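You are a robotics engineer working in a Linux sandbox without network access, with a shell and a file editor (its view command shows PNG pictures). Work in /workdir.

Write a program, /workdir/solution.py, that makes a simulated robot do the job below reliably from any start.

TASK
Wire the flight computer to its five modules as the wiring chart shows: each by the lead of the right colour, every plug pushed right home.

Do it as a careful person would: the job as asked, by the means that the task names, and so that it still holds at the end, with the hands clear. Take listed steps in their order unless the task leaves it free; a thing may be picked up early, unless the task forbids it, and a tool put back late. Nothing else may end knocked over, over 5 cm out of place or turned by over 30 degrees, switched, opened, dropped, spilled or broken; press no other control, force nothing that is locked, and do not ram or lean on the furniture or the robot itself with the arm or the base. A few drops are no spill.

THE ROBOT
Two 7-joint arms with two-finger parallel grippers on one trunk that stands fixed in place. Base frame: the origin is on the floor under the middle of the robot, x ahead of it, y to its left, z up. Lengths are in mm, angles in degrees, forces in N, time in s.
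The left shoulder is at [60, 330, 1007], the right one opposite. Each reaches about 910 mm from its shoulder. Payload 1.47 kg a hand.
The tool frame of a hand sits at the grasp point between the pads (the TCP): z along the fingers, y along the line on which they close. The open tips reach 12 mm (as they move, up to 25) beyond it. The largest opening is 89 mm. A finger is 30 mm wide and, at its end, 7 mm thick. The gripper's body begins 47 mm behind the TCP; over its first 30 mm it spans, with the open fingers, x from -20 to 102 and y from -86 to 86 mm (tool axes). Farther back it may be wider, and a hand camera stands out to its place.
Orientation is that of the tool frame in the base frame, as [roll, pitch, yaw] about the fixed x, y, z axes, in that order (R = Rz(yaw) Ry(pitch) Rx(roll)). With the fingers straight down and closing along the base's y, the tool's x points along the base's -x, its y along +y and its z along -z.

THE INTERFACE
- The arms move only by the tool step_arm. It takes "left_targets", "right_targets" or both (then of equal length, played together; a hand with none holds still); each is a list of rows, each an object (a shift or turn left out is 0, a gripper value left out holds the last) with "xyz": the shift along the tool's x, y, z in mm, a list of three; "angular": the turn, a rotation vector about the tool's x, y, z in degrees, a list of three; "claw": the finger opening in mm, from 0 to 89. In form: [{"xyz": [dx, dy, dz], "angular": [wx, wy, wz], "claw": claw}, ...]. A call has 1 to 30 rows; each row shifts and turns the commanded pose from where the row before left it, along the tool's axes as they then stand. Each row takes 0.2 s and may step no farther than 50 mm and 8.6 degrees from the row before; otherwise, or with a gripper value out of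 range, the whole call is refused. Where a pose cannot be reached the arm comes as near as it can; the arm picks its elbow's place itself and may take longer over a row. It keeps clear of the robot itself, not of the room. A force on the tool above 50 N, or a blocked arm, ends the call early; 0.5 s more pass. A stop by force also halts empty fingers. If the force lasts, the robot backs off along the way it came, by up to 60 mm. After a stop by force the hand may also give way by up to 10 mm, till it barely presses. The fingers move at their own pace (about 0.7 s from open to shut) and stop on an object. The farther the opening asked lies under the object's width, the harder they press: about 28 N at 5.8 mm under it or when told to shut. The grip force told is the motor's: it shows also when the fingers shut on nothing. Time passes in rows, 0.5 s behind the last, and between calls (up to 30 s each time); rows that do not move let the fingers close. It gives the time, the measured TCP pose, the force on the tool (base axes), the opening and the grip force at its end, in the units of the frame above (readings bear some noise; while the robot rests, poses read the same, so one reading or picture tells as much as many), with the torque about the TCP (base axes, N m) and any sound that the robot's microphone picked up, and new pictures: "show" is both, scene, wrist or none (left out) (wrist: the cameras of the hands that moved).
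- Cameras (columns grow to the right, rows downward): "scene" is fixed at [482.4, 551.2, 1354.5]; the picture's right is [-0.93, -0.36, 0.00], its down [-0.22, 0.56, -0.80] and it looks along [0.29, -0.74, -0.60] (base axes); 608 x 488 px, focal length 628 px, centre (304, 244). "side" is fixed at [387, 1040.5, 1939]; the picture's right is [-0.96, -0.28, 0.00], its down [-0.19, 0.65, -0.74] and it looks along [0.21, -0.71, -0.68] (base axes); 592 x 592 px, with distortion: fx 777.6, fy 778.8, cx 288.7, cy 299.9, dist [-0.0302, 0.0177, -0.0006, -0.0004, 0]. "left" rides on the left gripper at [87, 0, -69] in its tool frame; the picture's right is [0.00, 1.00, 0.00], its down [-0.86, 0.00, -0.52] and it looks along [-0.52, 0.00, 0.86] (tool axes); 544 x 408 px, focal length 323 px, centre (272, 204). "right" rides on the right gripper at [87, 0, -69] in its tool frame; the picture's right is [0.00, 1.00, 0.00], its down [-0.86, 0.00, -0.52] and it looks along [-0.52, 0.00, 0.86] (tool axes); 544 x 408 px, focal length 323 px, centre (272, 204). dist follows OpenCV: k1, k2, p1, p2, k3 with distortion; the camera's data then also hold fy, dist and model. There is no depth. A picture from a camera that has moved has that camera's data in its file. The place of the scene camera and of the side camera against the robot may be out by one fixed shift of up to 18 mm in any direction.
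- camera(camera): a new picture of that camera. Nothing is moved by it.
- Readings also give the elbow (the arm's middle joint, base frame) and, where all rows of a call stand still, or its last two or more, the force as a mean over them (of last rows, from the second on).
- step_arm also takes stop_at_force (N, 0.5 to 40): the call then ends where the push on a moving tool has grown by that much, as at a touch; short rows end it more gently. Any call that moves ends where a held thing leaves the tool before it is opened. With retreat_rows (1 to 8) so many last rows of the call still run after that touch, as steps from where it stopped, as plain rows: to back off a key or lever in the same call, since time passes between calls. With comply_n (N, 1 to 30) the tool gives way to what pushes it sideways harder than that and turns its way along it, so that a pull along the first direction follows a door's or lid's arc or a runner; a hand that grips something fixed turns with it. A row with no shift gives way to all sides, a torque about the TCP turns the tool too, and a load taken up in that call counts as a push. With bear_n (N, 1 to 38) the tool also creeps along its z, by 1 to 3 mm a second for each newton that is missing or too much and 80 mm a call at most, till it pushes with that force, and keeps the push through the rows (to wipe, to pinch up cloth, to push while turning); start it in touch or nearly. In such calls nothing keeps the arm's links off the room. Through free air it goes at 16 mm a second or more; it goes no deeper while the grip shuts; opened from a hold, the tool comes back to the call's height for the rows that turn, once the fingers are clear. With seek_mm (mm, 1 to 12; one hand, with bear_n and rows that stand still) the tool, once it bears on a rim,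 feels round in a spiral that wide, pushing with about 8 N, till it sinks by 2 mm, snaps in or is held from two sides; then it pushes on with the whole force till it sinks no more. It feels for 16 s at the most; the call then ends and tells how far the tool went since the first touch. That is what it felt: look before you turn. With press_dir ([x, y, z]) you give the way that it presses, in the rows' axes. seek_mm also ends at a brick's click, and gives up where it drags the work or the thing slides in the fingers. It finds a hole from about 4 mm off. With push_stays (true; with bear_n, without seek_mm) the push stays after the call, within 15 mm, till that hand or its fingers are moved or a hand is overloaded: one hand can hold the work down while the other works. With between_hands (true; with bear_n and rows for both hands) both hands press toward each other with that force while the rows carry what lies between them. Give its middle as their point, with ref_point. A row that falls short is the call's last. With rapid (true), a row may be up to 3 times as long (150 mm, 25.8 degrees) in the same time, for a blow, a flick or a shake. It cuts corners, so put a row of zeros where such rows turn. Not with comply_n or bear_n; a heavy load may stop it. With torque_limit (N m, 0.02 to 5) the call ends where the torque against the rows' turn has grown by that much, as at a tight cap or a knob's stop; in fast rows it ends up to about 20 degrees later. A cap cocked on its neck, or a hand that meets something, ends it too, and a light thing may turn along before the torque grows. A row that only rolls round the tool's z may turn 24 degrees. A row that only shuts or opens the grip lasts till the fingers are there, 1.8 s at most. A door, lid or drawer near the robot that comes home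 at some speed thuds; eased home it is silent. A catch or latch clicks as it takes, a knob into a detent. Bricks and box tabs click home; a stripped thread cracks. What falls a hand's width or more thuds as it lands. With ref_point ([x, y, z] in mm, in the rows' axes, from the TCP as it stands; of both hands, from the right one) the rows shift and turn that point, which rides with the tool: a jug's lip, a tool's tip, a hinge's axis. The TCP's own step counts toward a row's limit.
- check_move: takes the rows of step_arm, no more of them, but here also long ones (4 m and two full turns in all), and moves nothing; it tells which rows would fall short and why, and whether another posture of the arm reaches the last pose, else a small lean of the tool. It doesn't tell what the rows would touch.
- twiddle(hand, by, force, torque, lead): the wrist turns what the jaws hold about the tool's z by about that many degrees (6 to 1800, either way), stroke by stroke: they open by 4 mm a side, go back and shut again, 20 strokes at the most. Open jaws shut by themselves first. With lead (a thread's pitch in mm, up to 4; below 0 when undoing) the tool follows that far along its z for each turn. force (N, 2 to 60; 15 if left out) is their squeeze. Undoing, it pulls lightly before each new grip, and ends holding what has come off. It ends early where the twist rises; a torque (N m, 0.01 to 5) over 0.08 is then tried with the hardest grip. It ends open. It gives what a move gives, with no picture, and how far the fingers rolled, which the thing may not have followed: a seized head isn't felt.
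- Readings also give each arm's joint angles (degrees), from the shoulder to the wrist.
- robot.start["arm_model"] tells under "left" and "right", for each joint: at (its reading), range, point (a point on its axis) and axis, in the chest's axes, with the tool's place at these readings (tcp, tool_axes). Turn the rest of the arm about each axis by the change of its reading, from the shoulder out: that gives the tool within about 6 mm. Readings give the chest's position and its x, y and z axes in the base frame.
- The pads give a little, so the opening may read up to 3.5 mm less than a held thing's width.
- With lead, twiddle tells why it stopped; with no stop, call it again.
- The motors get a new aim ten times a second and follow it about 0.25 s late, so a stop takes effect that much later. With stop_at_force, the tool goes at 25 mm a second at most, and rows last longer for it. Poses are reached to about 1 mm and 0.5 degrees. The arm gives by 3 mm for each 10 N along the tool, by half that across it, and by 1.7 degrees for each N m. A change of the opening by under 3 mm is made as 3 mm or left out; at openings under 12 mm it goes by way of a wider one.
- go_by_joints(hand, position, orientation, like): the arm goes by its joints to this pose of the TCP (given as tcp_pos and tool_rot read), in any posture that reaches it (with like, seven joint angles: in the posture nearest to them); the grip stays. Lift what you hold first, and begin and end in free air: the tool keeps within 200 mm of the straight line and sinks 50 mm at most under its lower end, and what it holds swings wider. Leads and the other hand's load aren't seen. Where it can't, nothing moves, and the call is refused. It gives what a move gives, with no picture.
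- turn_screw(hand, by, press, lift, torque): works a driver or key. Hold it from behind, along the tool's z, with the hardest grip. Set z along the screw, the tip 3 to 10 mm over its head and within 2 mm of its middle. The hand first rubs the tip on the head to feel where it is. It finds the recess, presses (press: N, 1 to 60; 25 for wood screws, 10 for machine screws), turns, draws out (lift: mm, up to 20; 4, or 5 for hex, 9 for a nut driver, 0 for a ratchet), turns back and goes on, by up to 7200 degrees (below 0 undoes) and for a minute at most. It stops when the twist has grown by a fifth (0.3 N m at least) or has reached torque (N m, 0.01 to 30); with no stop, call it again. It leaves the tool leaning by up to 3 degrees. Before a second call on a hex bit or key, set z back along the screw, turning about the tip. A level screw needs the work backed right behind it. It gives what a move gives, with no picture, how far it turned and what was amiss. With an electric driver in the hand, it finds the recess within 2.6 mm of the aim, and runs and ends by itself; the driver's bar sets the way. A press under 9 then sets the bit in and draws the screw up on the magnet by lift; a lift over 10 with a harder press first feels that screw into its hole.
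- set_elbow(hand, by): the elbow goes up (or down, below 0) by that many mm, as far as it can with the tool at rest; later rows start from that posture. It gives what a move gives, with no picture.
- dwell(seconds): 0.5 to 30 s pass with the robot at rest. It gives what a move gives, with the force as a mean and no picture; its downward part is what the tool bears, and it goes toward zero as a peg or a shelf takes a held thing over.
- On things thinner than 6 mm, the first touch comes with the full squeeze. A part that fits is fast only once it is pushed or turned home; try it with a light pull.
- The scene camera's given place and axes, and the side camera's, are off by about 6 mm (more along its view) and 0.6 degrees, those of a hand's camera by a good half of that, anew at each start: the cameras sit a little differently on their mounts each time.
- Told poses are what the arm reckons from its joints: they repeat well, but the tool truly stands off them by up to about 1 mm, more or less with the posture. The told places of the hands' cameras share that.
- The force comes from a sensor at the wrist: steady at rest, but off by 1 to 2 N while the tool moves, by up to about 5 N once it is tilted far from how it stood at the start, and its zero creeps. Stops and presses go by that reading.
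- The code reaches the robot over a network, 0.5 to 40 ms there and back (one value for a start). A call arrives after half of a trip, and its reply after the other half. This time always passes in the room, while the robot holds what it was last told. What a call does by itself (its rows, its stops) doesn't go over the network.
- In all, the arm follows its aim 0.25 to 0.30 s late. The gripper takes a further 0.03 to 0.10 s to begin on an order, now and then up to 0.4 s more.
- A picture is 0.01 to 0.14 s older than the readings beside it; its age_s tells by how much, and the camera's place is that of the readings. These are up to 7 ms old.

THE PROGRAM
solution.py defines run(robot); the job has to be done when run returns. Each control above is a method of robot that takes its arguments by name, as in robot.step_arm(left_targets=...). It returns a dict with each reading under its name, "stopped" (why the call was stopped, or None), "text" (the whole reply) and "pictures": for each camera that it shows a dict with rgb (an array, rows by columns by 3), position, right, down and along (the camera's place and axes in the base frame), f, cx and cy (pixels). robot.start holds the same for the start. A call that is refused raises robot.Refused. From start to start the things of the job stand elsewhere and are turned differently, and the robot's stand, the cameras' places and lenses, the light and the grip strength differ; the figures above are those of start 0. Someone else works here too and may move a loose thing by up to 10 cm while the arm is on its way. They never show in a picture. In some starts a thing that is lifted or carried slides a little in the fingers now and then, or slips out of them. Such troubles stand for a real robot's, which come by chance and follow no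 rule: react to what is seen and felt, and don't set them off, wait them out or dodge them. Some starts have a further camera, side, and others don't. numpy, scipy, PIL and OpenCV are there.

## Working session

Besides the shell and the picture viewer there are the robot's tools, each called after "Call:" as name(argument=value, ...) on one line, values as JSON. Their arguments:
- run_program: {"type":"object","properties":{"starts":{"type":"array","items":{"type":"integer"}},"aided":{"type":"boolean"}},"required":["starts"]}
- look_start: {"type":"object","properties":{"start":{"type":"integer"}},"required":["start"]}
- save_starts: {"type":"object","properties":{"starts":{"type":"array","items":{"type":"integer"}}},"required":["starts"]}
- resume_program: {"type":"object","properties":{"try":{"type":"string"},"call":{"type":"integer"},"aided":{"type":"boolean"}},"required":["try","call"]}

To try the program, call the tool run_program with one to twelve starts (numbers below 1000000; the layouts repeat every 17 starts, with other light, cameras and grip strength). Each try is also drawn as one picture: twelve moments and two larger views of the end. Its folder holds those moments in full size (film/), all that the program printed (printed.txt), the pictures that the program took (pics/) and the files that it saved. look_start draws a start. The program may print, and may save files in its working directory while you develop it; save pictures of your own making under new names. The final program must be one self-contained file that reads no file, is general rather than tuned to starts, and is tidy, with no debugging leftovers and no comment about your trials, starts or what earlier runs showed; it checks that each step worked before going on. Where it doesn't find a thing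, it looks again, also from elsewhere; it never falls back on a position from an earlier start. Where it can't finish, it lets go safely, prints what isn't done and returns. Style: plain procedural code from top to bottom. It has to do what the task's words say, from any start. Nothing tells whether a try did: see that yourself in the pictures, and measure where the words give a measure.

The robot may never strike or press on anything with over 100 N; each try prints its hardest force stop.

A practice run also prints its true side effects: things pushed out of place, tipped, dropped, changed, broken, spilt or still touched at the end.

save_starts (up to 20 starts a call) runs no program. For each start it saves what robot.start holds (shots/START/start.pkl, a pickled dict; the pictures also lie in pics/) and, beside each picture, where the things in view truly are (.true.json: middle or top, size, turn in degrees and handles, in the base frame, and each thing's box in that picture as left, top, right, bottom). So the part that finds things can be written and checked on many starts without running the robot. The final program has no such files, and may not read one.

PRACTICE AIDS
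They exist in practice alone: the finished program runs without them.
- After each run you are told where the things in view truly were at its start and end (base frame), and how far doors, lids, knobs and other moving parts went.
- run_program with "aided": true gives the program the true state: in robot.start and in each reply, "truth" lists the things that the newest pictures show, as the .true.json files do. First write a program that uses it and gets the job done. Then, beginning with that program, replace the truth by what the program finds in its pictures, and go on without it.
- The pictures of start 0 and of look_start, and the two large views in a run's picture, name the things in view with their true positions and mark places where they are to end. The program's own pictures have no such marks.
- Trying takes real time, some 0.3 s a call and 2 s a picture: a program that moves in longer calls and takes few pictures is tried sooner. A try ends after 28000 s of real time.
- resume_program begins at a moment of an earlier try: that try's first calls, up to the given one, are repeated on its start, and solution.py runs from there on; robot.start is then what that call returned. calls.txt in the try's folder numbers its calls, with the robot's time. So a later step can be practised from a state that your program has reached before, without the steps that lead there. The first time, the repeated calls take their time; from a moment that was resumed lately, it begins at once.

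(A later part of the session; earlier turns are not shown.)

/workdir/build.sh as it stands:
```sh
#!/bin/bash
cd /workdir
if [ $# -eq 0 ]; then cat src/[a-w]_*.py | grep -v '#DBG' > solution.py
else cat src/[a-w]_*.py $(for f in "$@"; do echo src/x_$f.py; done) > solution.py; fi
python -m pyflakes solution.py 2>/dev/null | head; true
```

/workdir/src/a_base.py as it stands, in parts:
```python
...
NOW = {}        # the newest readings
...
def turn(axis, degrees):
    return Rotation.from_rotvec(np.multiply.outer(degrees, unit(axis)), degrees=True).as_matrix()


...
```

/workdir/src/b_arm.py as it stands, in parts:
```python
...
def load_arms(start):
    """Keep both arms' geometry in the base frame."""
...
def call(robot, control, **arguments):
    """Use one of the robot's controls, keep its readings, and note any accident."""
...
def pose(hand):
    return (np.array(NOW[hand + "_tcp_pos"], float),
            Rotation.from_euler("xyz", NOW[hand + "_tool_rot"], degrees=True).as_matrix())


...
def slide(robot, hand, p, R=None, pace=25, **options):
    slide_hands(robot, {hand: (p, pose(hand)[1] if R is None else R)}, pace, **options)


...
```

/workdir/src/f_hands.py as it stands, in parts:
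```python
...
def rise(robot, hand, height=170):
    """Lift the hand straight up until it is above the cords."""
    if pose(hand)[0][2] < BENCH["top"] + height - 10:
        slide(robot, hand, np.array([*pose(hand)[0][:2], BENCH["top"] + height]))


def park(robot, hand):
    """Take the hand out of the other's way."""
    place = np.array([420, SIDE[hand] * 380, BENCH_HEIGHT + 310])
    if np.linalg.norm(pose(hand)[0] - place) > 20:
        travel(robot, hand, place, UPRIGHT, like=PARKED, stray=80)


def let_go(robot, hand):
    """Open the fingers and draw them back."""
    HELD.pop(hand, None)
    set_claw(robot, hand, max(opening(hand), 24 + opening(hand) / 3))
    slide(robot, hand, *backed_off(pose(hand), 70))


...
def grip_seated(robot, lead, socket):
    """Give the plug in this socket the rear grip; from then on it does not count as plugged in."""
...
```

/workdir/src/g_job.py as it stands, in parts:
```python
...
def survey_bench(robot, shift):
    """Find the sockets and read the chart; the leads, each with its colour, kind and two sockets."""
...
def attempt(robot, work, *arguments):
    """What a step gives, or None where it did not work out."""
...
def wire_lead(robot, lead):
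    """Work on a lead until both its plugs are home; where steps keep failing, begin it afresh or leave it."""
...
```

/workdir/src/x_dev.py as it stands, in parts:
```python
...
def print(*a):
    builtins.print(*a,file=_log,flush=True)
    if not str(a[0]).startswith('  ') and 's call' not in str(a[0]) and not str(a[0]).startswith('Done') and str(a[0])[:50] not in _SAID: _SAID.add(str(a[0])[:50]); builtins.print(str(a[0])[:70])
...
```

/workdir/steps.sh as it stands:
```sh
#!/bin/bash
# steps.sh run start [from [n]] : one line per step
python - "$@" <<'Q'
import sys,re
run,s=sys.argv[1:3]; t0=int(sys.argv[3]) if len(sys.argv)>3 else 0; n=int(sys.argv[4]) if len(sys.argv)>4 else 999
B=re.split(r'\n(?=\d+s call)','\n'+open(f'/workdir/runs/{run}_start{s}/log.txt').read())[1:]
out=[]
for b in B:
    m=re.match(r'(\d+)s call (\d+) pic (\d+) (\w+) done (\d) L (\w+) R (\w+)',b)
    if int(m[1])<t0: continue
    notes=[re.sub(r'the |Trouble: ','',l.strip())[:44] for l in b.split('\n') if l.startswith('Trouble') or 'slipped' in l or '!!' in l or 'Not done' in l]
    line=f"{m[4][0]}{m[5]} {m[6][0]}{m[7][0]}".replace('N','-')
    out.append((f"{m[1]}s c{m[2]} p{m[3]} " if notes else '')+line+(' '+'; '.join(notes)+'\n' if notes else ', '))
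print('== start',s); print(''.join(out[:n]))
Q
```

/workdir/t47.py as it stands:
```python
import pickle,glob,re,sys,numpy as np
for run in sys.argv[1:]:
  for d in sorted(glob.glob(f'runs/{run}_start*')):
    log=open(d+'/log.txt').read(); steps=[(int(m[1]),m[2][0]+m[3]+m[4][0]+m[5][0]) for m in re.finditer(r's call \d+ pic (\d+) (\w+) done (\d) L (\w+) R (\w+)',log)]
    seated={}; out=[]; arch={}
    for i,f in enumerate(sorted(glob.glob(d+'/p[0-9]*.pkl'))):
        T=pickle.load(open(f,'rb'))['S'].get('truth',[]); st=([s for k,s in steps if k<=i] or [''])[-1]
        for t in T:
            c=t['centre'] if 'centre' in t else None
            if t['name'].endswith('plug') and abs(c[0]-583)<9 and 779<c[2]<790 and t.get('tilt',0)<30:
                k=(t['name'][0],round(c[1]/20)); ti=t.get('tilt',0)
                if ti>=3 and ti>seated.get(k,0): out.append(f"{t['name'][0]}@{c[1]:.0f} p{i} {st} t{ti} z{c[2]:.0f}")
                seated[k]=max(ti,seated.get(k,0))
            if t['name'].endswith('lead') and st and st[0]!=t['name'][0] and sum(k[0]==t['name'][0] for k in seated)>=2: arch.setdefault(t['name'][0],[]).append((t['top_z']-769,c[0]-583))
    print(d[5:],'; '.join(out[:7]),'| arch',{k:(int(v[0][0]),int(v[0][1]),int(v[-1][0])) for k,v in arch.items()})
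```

```bash
cd /workdir; python t47.py 042 | cut -c1-250; for s in 1016 1033 1011 1014; do ./steps.sh 042 $s | cut -c1-300; done; grep -h -B12 -A8 "did not get to\|arm was" runs/042_start1016/log.txt | cut -c1-200 | tail -42
```

```text
042_start1003 r@-85 p83 r1rN t3 z783 | arch {'w': (112, -53, 64), 'y': (106, -46, 69), 'r': (65, -30, 59), 'g': (71, 42, 71)}
042_start1004  | arch {'w': (105, -55, 63), 'y': (88, -52, 66), 'r': (64, 32, 64), 'g': (72, 42, 70)}
042_start1011  | arch {'w': (73, 61, 64), 'y': (74, 56, 69), 'r': (59, 41, 58), 'g': (75, 42, 72)}
042_start1014  | arch {'w': (98, -56, 69), 'y': (71, 57, 64), 'r': (75, 50, 69), 'g': (73, 43, 73)}
042_start1016 y@-238 p87 g0NN t6 z781 | arch {'w': (98, -56, 64), 'y': (160, 22, 99), 'r': (81, -47, 62), 'g': (99, 37, 99)}
042_start1017 w@-365 p28 w0fr t3 z784 | arch {'w': (74, 60, 70), 'y': (71, 56, 67), 'r': (77, -49, 61), 'g': (78, 42, 78)}
042_start1019  | arch {'w': (98, -56, 67), 'y': (74, 56, 69), 'r': (137, -22, 82), 'g': (77, 41, 77)}
042_start1033 w@-165 p40 y0NN t9 z785; w@-165 p46 y0NN t12 z786; w@-165 p63 y0NN t14 z786 | arch {'w': (69, 62, 67), 'y': (96, 36, 89), 'r': (77, -48, 61), 'g': (80, 41, 80)}
== start 1016
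w0 --, w0 f-, w0 fr, w1 f-, w1 -r, y0 --, y0 f-, 280s c224 p46 y0 fr !! push snap False went [-0.6 -8.3 -8.8] F [; plug did not snap in
y0 fc, y0 f-, y0 fr, y1 f-, y1 -r, r0 --, r0 -f, r0 rf, r1 -f, r1 r-, g0 --, g0 -c, 581s c448 p84 g0 -- right hand did not get to [ 744. -172.  919.; !! stopped 468 step_arm stopped in row 1 (ri; !! stopped 469 step_arm stopped in row 3 (ri; a move was stopped: stopped in row 3 (right 
g0 --, g0 f-, g0 fr, g1 f-, g1 -r, b0 --, b0 -f, b0 rf, b1 -f, b1 r-, 
== start 1033
w0 --, w0 f-, w0 fr, w1 f-, w1 -r, 187s c148 p29 y0 -- !! stopped 179 step_arm stopped in row 3 (ri
y0 -c, 246s c189 p34 y0 -- !! askew left front 16.8
y0 c-, 304s c229 p40 y0 -- !! askew left front 16.8
y0 c-, 352s c264 p46 y0 -- plug is no longer where it was
393s c294 p51 y0 -- !! askew left front 16.8
431s c325 p57 y0 c- !! refused left [720.6  85.1 896.8] [ 21.  5; left hand did not get to [664.   4. 870.]
434s c326 p57 y0 c- !! refused left [702.7  66.6 888.7] [ 18.  6; left hand did not get to [664.   4. 870.]
437s c327 p57 y0 c- !! refused left [699.3  62.9 887.4] [ 17.  6; left hand did not get to [664.   4. 870.]
440s c328 p57 y0 c- !! refused left [696.4  60.8 886.3] [ 17.  6; left hand did not get to [664.   4. 870.]
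442s c329 p57 y0 f- !! refused left [693.9  57.7 885.1] [ 16.  6; left hand did not get to [664.   4. 870.]
445s c330 p57 y0 f- !! refused left [689.9  55.7 884.1] [ 14.  6; left hand did not get to [664.   4. 870.]
y0 l-, 462s c340 p57 y0 -- !! askew left front 17.1
y0 c-, y0 --, 548s c405 p69 y0 f- !! askew left front 3.5; plug has shifted in left hand
591s c445 p79 y0 c- !! stopped 448 step_arm stopped in row 4 (le
604s c451 p79 y0 -- !! stopped 476 step_arm stopped in row 4 (ri
y0 -c, y0 --, y0 f-, y0 fr, y1 f-, y1 -r, r0 --, r0 -f, r0 rf, r1 -f, 937s c718 p128 r1 r- !! push snap False went [  8.7   0.1 -20. ] ; plug did not snap in
r1 c-, r1 -f, r1 r-, g0 --, g0 -c, g0 --, g0 f-, g0 fr, g1 f-, g1 -r, b0 --, b0 -f, b0 rf, b1 -f, b1 r-, 
== start 1011
w0 --, w0 f-, w0 fr, w1 f-, w1 -r, y0 --, y0 f-, y0 fr, y1 f-, y1 -r, r0 --, r0 -f, r0 rf, r1 -f, r1 r-, g0 --, g0 -c, g0 --, g0 -c, g0 --, g0 f-, g0 fr, g1 f-, g1 -r, 653s c517 p95 b0 -- !! stopped 543 step_arm stopped in row 4 (ri; right hand missed lead
695s c548 p99 b0 -- there is no room for fingers
736s c579 p104 b0 -- plug is no longer where it was
774s c607 p109 b0 -- !! stopped 632 step_arm stopped in row 4 (ri
b0 -c, b0 --, b0 -f, b0 rf, b1 -f, b1 r-, 
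== start 1014
w0 --, w0 f-, w0 fr, w1 f-, w1 -r, y0 --, y0 f-, 263s c221 p47 y0 fr !! push snap False went [  2.5  -0.9 -16.2] ; plug did not snap in
y0 fc, y0 f-, y0 fr, y1 f-, y1 -r, r0 --, r0 -f, r0 rf, r1 -f, r1 r-, g0 --, g0 -c, g0 --, g0 f-, g0 fr, g1 f-, 648s c517 p100 g1 -r !! push snap False went [  3.1  -3.5 -13.3] ; plug did not snap in
679s c527 p101 g1 -c !! stopped 540 step_arm stopped in row 2 (le; cord is in way of left hand
g1 -c, g1 f-, g1 -r, b0 --, b0 -f, b0 rf, b1 -f, b1 r-, 
   kinked 0.0
   kinked 0.0
   choice right carry [ 0.   0.  20.5] at [ 731.7 -125.2  746.1] width 15.5 cost 71 way [-0.02, 0.05, -1.0] q [17. 63. -1. 53.  5. 64. 50.]
   relook [-0.1 -0.3  0.1] tail [0.82, -0.58, -0.05] share 1.00 err [ 1.8 -1.9  0.2] tilt 90 yaw -126.0 z [740.0, 753.0]
   shut 15.6 F [0.7 0.1 0.1]
   in right pic 83 off(way,side,tail) [-0.6 -0.  -1.5] tilt 85 wanted 89
570s call 442 pic 84 green done 0 L None R carry
   lay right from [ 731.2 -126.2  896.8] [ 0.8 -0.6  0. ] to [673.7 -80.  783.9] [ 0.9 -0.5  0.1] cost -2 finite 96 q [25. 44. -4. 86.  4. 42. 50.]
581s call 448 pic 84 green done 0 L None R None
   seen [ 690.8 -170.2  746.4] tail [0.95, -0.32, -0.07] thin [0.07, -0.02, 1.0] err [ 1.9 -0.9  0.5] tilt 90 yaw -110.0 z [740.0, 753.0]
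   kinked 0.0
   choice right carry [ 0.   0.  20.5] at [ 690.8 -170.2  746.4] width 15.5 cost 69 way [-0.06, 0.04, -1.0] q [13. 52.  0. 73.  3. 58. 30.]
Trouble: the right hand did not get to [ 744. -172.  919.]
   !! stopped 468 step_arm stopped in row 1 (right hand): the arm was blocked; the commanded pose is now the measured one
   !! stopped 469 step_arm stopped in row 3 (right hand): the arm was blocked; the commanded pose is now the measured one
Trouble: a move was stopped: stopped in row 3 (right hand): the arm was blocked; the commanded pose is now the measured one
608s call 469 pic 88 green done 0 L None R None
   seen [677.8 -76.9 747.3] tail [0.92, -0.38, -0.09] thin [0.08, -0.03, 1.0] err [ 1.8 -0.6  1.4] tilt 90 yaw -112.0 z [740.0, 753.0]
   kinked 0.6
   choice left front [-18.5 -12.   18.5] at [677.8 -76.9 747.3] width 15.5 cost -17 way [-0.07, 0.05, -1.0] q [34. 60.  1. 60. -5. 54. 14.]
   relook [ 0.1 -0.4 -0.2] tail [0.92, -0.37, -0.08] share 1.00 err [ 1.9 -1.   1.2] tilt 90 yaw -112.0 z [740.0, 753.0]
   shut 15.6 F [-0.6  0.  -0.1]
   in left pic 93 off(way,side,tail) [ 0.5  0.2 -1.8] tilt 90 wanted 85
653s call 503 pic 94 green done 0 L front R None
```

```bash
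cd /workdir; cat > src/x_e7.py <<'EOF'

def state(robot,lead,s,hand,tag):
    call(robot,'camera',camera='scene')
    T=[t for t in NOW.get('truth',[]) if t['name']==lead['colour']+' plug' and abs(t['centre'][1]-s['at'][1])<20]
    builtins.print(tag,[(np.round(t['centre'],1).tolist(),t.get('tilt')) for t in T])
def run(robot):
    NOW.update(robot.start); load_arms(robot.start)
    leads=survey_bench(robot,0); lead=leads[0]; wire_lead(robot,lead)
    r=np.random.default_rng(int(abs(robot.start['left_tcp_pos'][0]*10)))
    for s,sign in zip(list(lead['done'])*2,(1,1,-1,-1)):
        hand=grip_seated(robot,lead,s); p,R=pose(hand); a=r.uniform(9,16)*sign; piv=s['at']+(sign*8.5,0,0); T=turn(Y,a)
        try: slide(robot,hand,piv+T@(p-piv)+r.uniform(1,4)*Z,T@R,pace=2)
        except Trouble as e: builtins.print('stop',str(e)[:60])
        heard='pop' in NOW['text']; let_go(robot,hand); rise(robot,hand); park(robot,hand); state(robot,lead,s,hand,f'levered {a:.0f} pop {heard}')
        lead['done'].append(s)
        if not attempt(robot,press_home,lead,s): break
        park(robot,hand); state(robot,lead,s,hand,'  pressed')
EOF
./build.sh dev e7
```

```text
(no output)
```

Call:
run_program(starts=[1004,1007,1019], aided=true)

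```text
start 1004: the program ran to its end; ended at 370 s after 269 calls; force stops 0; side effects: none; picture: runs/043_start1004/film.png
truly, at the start (base frame, mm): white lead middle [826.0, 221.0, 743.0]; white plug middle [722.0, 262.0, 745.0], turned -97.0 degrees; white plug middle [715.0, 207.0, 745.0], turned -97.0 degrees; yellow lead middle [801.0, 114.0, 743.0]; yellow plug middle [687.0, 126.0, 746.0], turned -82.0 degrees; yellow plug middle [695.0, 70.0, 746.0], turned -82.0 degrees; green lead middle [788.0, 9.0, 743.0]; green plug middle [679.0, -22.0, 746.0], turned -60.0 degrees; green plug middle [707.0, -70.0, 746.0], turned -60.0 degrees; blue lead middle [790.0, -155.0, 743.0]; blue plug middle [689.0, -129.0, 746.0], turned -107.0 degrees; blue plug middle [673.0, -182.0, 746.0], turned -107.0 degrees; red lead middle [842.0, -245.0, 743.0]; red plug middle [740.0, -195.0, 746.0], turned -84.0 degrees; red plug middle [746.0, -250.0, 746.0], turned -85.0 degrees; red tape gun middle [464.0, 449.0, 769.0], turned 2.0 degrees
truly, at the end (base frame, mm): white lead middle [542.0, -153.0, 797.0]; white plug middle [583.0, -215.0, 784.0], turned -1.0 degrees; white plug middle [583.0, -67.0, 783.0], turned 179.0 degrees; yellow lead middle [801.0, 114.0, 743.0]; yellow plug middle [687.0, 126.0, 746.0], turned -82.0 degrees; yellow plug middle [695.0, 70.0, 746.0], turned -82.0 degrees; green lead middle [788.0, 9.0, 743.0]; green plug middle [679.0, -22.0, 746.0], turned -60.0 degrees; green plug middle [707.0, -70.0, 746.0], turned -60.0 degrees; blue lead middle [790.0, -155.0, 743.0]; blue plug middle [689.0, -129.0, 746.0], turned -107.0 degrees; blue plug middle [673.0, -182.0, 746.0], turned -107.0 degrees; red lead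 middle [842.0, -245.0, 743.0]; red plug middle [740.0, -195.0, 746.0], turned -84.0 degrees; red plug middle [746.0, -250.0, 746.0], turned -85.0 degrees; red tape gun middle [464.0, 449.0, 769.0], turned 2.0 degrees
levered 11 pop False [([586.0, -215.0, 785.0], 10)]
  pressed [([582.0, -215.0, 784.0], 3)]
levered 9 pop False [([586.0, -67.0, 785.0], 9)]
  pressed [([584.0, -67.0, 784.0], 3)]
levered -14 pop False [([580.0, -214.0, 785.0], 10)]
  pressed [([583.0, -215.0, 784.0], 0)]
levered -10 pop False [([581.0, -67.0, 785.0], 7)]
  pressed [([583.0, -67.0, 783.0], 0)]

start 1007: the program ran to its end; ended at 409 s after 294 calls; force stops 0; side effects: none; picture: runs/043_start1007/film.png
truly, at the start (base frame, mm): white lead middle [804.0, 143.0, 743.0]; white plug middle [693.0, 134.0, 745.0], turned -71.0 degrees; white plug middle [711.0, 81.0, 745.0], turned -71.0 degrees; yellow lead middle [790.0, -44.0, 743.0]; yellow plug middle [685.0, -2.0, 746.0], turned -98.0 degrees; yellow plug middle [677.0, -58.0, 746.0], turned -97.0 degrees; green lead middle [821.0, -136.0, 743.0]; green plug middle [714.0, -96.0, 746.0], turned -96.0 degrees; green plug middle [708.0, -151.0, 746.0], turned -96.0 degrees; blue lead middle [781.0, -228.0, 743.0]; blue plug middle [670.0, -201.0, 746.0], turned -89.0 degrees; blue plug middle [670.0, -257.0, 746.0], turned -89.0 degrees; red lead middle [820.0, -396.0, 743.0]; red plug middle [742.0, -316.0, 746.0], turned -121.0 degrees; red plug middle [713.0, -364.0, 746.0], turned -121.0 degrees; red tape gun middle [464.0, 349.0, 769.0], turned 2.0 degrees
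truly, at the end (base frame, mm): white lead middle [645.0, -247.0, 825.0]; white plug middle [583.0, -167.0, 783.0], turned 180.0 degrees; white plug middle [583.0, -315.0, 783.0], turned 0.0 degrees; yellow lead middle [790.0, -44.0, 743.0]; yellow plug middle [685.0, -2.0, 746.0], turned -98.0 degrees; yellow plug middle [677.0, -58.0, 746.0], turned -97.0 degrees; green lead middle [821.0, -136.0, 743.0]; green plug middle [714.0, -96.0, 746.0], turned -96.0 degrees; green plug middle [708.0, -151.0, 746.0], turned -96.0 degrees; blue lead middle [781.0, -228.0, 743.0]; blue plug middle [670.0, -201.0, 746.0], turned -89.0 degrees; blue plug middle [670.0, -257.0, 746.0], turned -89.0 degrees; red lead middle [820.0, -396.0, 743.0]; red plug middle [742.0, -316.0, 746.0], turned -121.0 degrees; red plug middle [713.0, -364.0, 746.0], turned -121.0 degrees; red tape gun middle [464.0, 349.0, 769.0], turned 2.0 degrees
Trouble: a move was stopped: stopped in row 5 (left hand): the held th
The white lead has slipped out of the left hand.
levered 13 pop False [([587.0, -315.0, 785.0], 12)]
  pressed [([586.0, -315.0, 785.0], 8)]
levered 10 pop False [([586.0, -167.0, 785.0], 9)]
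  pressed [([585.0, -167.0, 784.0], 6)]
levered -9 pop False [([583.0, -315.0, 786.0], 1)]
  pressed [([583.0, -315.0, 783.0], 0)]
levered -13 pop False [([581.0, -167.0, 785.0], 7)]
  pressed [([583.0, -167.0, 783.0], 0)]

start 1019: the program ran to its end; ended at 374 s after 270 calls; force stops 0; side effects: none; picture: runs/043_start1019/film.png
truly, at the start (base frame, mm): white lead middle [790.0, 35.0, 743.0]; white plug middle [681.0, 61.0, 745.0], turned -89.0 degrees; white plug middle [682.0, 5.0, 745.0], turned -89.0 degrees; yellow lead middle [807.0, -58.0, 743.0]; yellow plug middle [694.0, -45.0, 746.0], turned -82.0 degrees; yellow plug middle [701.0, -100.0, 746.0], turned -82.0 degrees; green lead middle [788.0, -221.0, 743.0]; green plug middle [687.0, -169.0, 746.0], turned -103.0 degrees; green plug middle [675.0, -224.0, 746.0], turned -103.0 degrees; blue lead middle [842.0, -263.0, 744.0]; blue plug middle [733.0, -274.0, 746.0], turned -69.0 degrees; blue plug middle [753.0, -327.0, 746.0], turned -69.0 degrees; red lead middle [834.0, -407.0, 743.0]; red plug middle [722.0, -394.0, 746.0], turned -69.0 degrees; red plug middle [742.0, -447.0, 746.0], turned -69.0 degrees; red tape gun middle [464.0, 299.0, 769.0], turned 2.0 degrees
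truly, at the end (base frame, mm): white lead middle [548.0, -307.0, 796.0]; white plug middle [584.0, -365.0, 784.0], turned -1.0 degrees; white plug middle [583.0, -217.0, 783.0], turned 179.0 degrees; yellow lead middle [807.0, -58.0, 743.0]; yellow plug middle [694.0, -49.0, 746.0], turned -82.0 degrees; yellow plug middle [701.0, -100.0, 746.0], turned -82.0 degrees; green lead middle [788.0, -221.0, 743.0]; green plug middle [687.0, -169.0, 746.0], turned -103.0 degrees; green plug middle [675.0, -224.0, 746.0], turned -103.0 degrees; blue lead middle [842.0, -263.0, 744.0]; blue plug middle [733.0, -274.0, 746.0], turned -69.0 degrees; blue plug middle [753.0, -327.0, 746.0], turned -69.0 degrees; red lead middle [834.0, -407.0, 743.0]; red plug middle [722.0, -394.0, 746.0], turned -69.0 degrees; red plug middle [742.0, -447.0, 746.0], turned -69.0 degrees; red tape gun middle [464.0, 299.0, 769.0], turned 2.0 degrees
levered 10 pop False [([586.0, -365.0, 785.0], 9)]
  pressed [([582.0, -365.0, 784.0], 4)]
levered 10 pop False [([586.0, -217.0, 785.0], 9)]
  pressed [([584.0, -217.0, 784.0], 3)]
levered -15 pop False [([584.0, -365.0, 785.0], 1)]
  pressed [([584.0, -365.0, 784.0], 4)]
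levered -12 pop False [([580.0, -217.0, 785.0], 9)]
  pressed [([583.0, -217.0, 783.0], 0)]
```

```bash
cd /workdir; cat build.sh; wc -l src/*.py; cat src/g_job.py
```

```text
#!/bin/bash
cd /workdir
if [ $# -eq 0 ]; then cat src/[a-w]_*.py | grep -v '#DBG' > solution.py
else cat src/[a-w]_*.py $(for f in "$@"; do echo src/x_$f.py; done) > solution.py; fi
python -m pyflakes solution.py 2>/dev/null | head; true
   81 src/a_base.py
  258 src/b_arm.py
  105 src/c_see.py
  180 src/d_row.py
  175 src/e_plug.py
  576 src/f_hands.py
  199 src/g_job.py
   47 src/x_dev.py
   32 src/x_e1.py
   25 src/x_e2.py
   12 src/x_e3.py
    6 src/x_e4.py
   16 src/x_e5.py
   17 src/x_e7.py
   26 src/x_faults.py
   26 src/x_survey.py
 1781 total


# ---------------------------------------------------------------- the job

def look_from(robot, hand, eye, pitch, yaw=0.0):
    travel(robot, hand, *viewpoint(eye, pitch, yaw))
    return snapshot(robot, hand)


def look_at_row(robot, shift):
    """Two pictures that show the whole row of sockets."""
    for hand in sorted(HANDS, key=lambda hand: abs(pose(hand)[0][1])):
        park(robot, hand)
        set_claw(robot, hand, 89)
    views = []
    for hand in HANDS:
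        eye = 770 - abs(shift) / 2, SIDE[hand] * 160 - 100 + shift, BENCH_HEIGHT + 320
        views.append(look_from(robot, hand, eye, -CAMERA_TILT))
    park(robot, "right")
    return views


def place_in_order(lead):
    """Short arches go first; but a cord with much slack falls in a loop over other sockets, so it goes last."""
    span = abs(lead["sockets"][0]["at"][1] - lead["sockets"][1]["at"][1])
    return span < 110, span


def survey_bench(robot, shift):
    """Find the sockets and read the chart; the leads, each with its colour, kind and two sockets."""
    wide = look_at_row(robot, shift)
    for view in wide:
        calibrate([view])
        learn_bench_tone(view)
    rough, close = rough_sockets(wide), []
    for hand, view, ends in zip(HANDS, wide, ((0, 5), (3, 9))):
        first, last = (SIDE[hand] * max(SIDE[hand] * y, -120) for y in (rough[ends[0]][1] - 20, rough[ends[1]][1] + 20))
        for y in np.linspace(first, last, 4) + shift / 3:
            close.append(look_from(robot, hand, (rough[4][0] + 87, y, rough[4][2] + 150), -CAMERA_TILT))
        calibrate([view, *close[-4:]])
        if hand == "left":
            park(robot, hand)
    computer, modules = sort_sockets(measure_sockets(rough, wide, close))
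    note_bench(computer, modules)
    BENCH["empty"] = shift, wide
    eye = BENCH["row_x"] + 20, np.mean(BENCH["row_y"]) - 100 + shift, BENCH["table"] + 410
    chart = read_chart(look_from(robot, "right", eye, 42, 10), modules)
    if any(socket["kind"] != modules[module]["kind"] for socket, (_, module) in zip(computer, chart)):
        raise Trouble("the chart joins sockets of different kinds")
    leads = [dict(KINDS[socket["kind"]], kind=socket["kind"], colour=colour, sockets=[modules[module], socket],
                  helper="left" if modules[module]["at"][1] < socket["at"][1] else "right",
                  done=[], tried=[], searches=0, snags=0, on_edge=0)
             for socket, (colour, module) in zip(computer, chart)]
    return sorted(leads, key=place_in_order)


def look_over_bench(robot, shift):
    """Pictures of the whole bench from above."""
    views = []
    for hand in HANDS:
        park(robot, OTHER[hand])
        set_claw(robot, hand, 89)
        eye = BENCH["row_x"] + 90 - abs(shift), np.mean(BENCH["row_y"]) + SIDE[hand] * 150 + shift, BENCH["table"] + 390
        views.append(look_from(robot, hand, eye, 0))
    return views


def find_lead(robot, lead):
    """The poses of the lead's loose plugs and of pieces of its cord, and the close pictures that show them."""
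    count, lead["searches"] = lead["searches"], lead["searches"] + 1
    xs, ys = np.arange(*BENCH["x"], 3), np.arange(*BENCH["y"], 3)
    lead["overview"] = look_over_bench(robot, SHIFTS[count % len(SHIFTS)])
    places = [middle for middle, _ in loose_plugs(lead["overview"], lead, xs, ys)]
    if not places or count % 4 == 3:        # go by the cord instead
        grid = plan_grid(xs, ys, BENCH["table"] + 2)
        cord = grid[clutter(lead["overview"], grid, (lead["colour"],)) & (ground(grid) < BENCH["table"] + 1)]
        places = sorted(cord, key=lambda place: abs(place[0] - BENCH["row_x"] - 130))[:1] or places
    if not places:
        raise Trouble("the lead is not in sight")
    first = min(places, key=lambda place: abs(place[0] - BENCH["row_x"] - 110)
                + 300 * any(np.linalg.norm(place - tried) < 45 for tried in lead["tried"]))
    near = np.mean([place for place in places if np.linalg.norm(place - first) < 80], 0)
    hand = "left" if near[1] > -60 else "right"
    park(robot, OTHER[hand])
    views = [look_from(robot, hand, (near[0] - 25, near[1] + offset, BENCH["table"] + 275), 0) for offset in (-90, 90)]
    plugs = loose_plugs(views, lead, near[0] + np.arange(-60, 61, 2.5), near[1] + np.arange(-70, 71, 2.5))
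    for m, A in plugs: print(f'   seen {m} tail {A[:, 2].round(2).tolist()} thin {A[:, 0].round(2).tolist()}', truth_error(lead, m, A))  #DBG
    return plugs, cord_pieces(views, lead, [middle for middle, _ in plugs] or [near]), views


def work_on(robot, lead):
    """Take the next step with this lead, going by what is plugged in and what the hands hold."""
    helper, plugger = lead["helper"], OTHER[lead["helper"]]
    state = holds(helper), holds(plugger)
    if state[0] == "edge":      # good enough to hang the lead from, but not to hand the plug on
        state = "lost" if lead["done"] else "front", state[1]
    if "lost" in state:
        put_away(robot, plugger if plugger in HELD else helper)
    elif lead["done"]:
        if state[1] == "rear":
            plug_in(robot, lead, next(socket for socket in lead["sockets"] if socket is not lead["done"][0]))
        elif HELD:
            pass_plug(robot, plugger if state[1] else helper, lead)
        else:
            unplug(robot, lead)
    elif not HELD:
        pick_up(robot, lead, *find_lead(robot, lead))
    elif state == ("front", None):
        take_hanging(robot, lead)
    elif state == ("front", "rear"):
        plug_in(robot, lead, lead["sockets"][0])
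    elif state == (None, "rear"):
        pass_plug(robot, plugger, lead)
    elif len(HELD) == 2:
        hang_again(robot, lead)
    else:
        lay_down(robot, helper if helper in HELD else plugger, lead)


def clear_idle_hands(robot):
    """Take the hands that hold nothing away from the bench."""
    for hand in HANDS:
        if hand not in HELD and pose(hand)[0][0] > BENCH["row_x"] - 150:
            let_go(robot, hand)
            rise(robot, hand)
            park(robot, hand)


def attempt(robot, work, *arguments):
    """What a step gives, or None where it did not work out."""
    try:
        return work(robot, *arguments) or True
    except (Trouble, robot.Refused) as trouble:
        print(f"Trouble: {trouble}")
        return None


def empty_hands(robot):
    """Lay down whatever is still held."""
    for hand in list(HELD):
        if not attempt(robot, put_away, hand) and hand in HELD:
            attempt(robot, let_go, hand)


def wire_lead(robot, lead):
    """Work on a lead until both its plugs are home; where steps keep failing, begin it afresh or leave it."""
    troubles = 0
    for _ in range(30):
        print(f"{NOW['time']:.0f}s call {CALLS[0]} pic {_N[0]} {lead['colour']} done {len(lead['done'])} L {holds('left')} R {holds('right')}")  #DBG
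        stage = len(lead["done"]), bool(HELD)
        if not attempt(robot, work_on, lead):
            troubles += 1
            attempt(robot, clear_idle_hands)
        check_holds(lead)
        troubles *= stage == (len(lead["done"]), bool(HELD))
        if len(lead["done"]) == 2 or troubles > (8 if HELD else 4) or len(BLOCKS) > 3:
            break
        for hold in HELD.values() if troubles > 3 + len(lead["done"]) else ():
            hold["use"] = "lost" if troubles > 5 or lead["done"] else "failed"
    empty_hands(robot)
    if len(lead["done"]) == 2:
        BENCH["spans"].append([socket["at"][1] for socket in lead["done"]])


def check_sockets(robot, leads):
    """Look for sockets that are empty again; if more plugs were heard to come out, press them all home."""
    shift, before = BENCH["empty"]
    pairs = list(zip(before, look_at_row(robot, shift)))
    expected = sum(len(lead["done"]) for lead in leads) - len(POPS)
    POPS.clear()
    for lead in leads:
        lead["done"] = [socket for socket in lead["done"] if not any(looks_empty(socket, *pair) for pair in pairs)]
    if sum(len(lead["done"]) for lead in leads) > expected:
        for lead, socket in [(lead, socket) for lead in leads for socket in lead["done"]]:
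            if not attempt(robot, press_home, lead, socket):
                HELD.clear()
                attempt(robot, clear_idle_hands)


def run(robot):
    """Wire the leads one by one, and go over them again until the sockets are seen to be full."""
    NOW.update(robot.start)
    load_arms(robot.start)
    leads = next(filter(None, (attempt(robot, survey_bench, shift) for shift in SHIFTS)), [])
    for _ in range(4):
        unfinished = [lead for lead in leads if len(lead["done"]) < 2]
        for lead in unfinished:
            if len(BLOCKS) <= 3:
                wire_lead(robot, lead)
        if (unfinished or POPS) and len(BLOCKS) <= 3:
            attempt(robot, check_sockets, leads)
    for hand in HANDS:
        attempt(robot, park, hand)
    if not leads:
        print("Not done: the sockets or the chart could not be made out, so nothing is wired.")
    for lead in leads:
        print(f"{'Done' if len(lead['done']) == 2 else 'Not done'}: the {lead['colour']} lead, "
              f"with {len(lead['done'])} of its 2 plugs home.")
    report(robot)  #DBG
```

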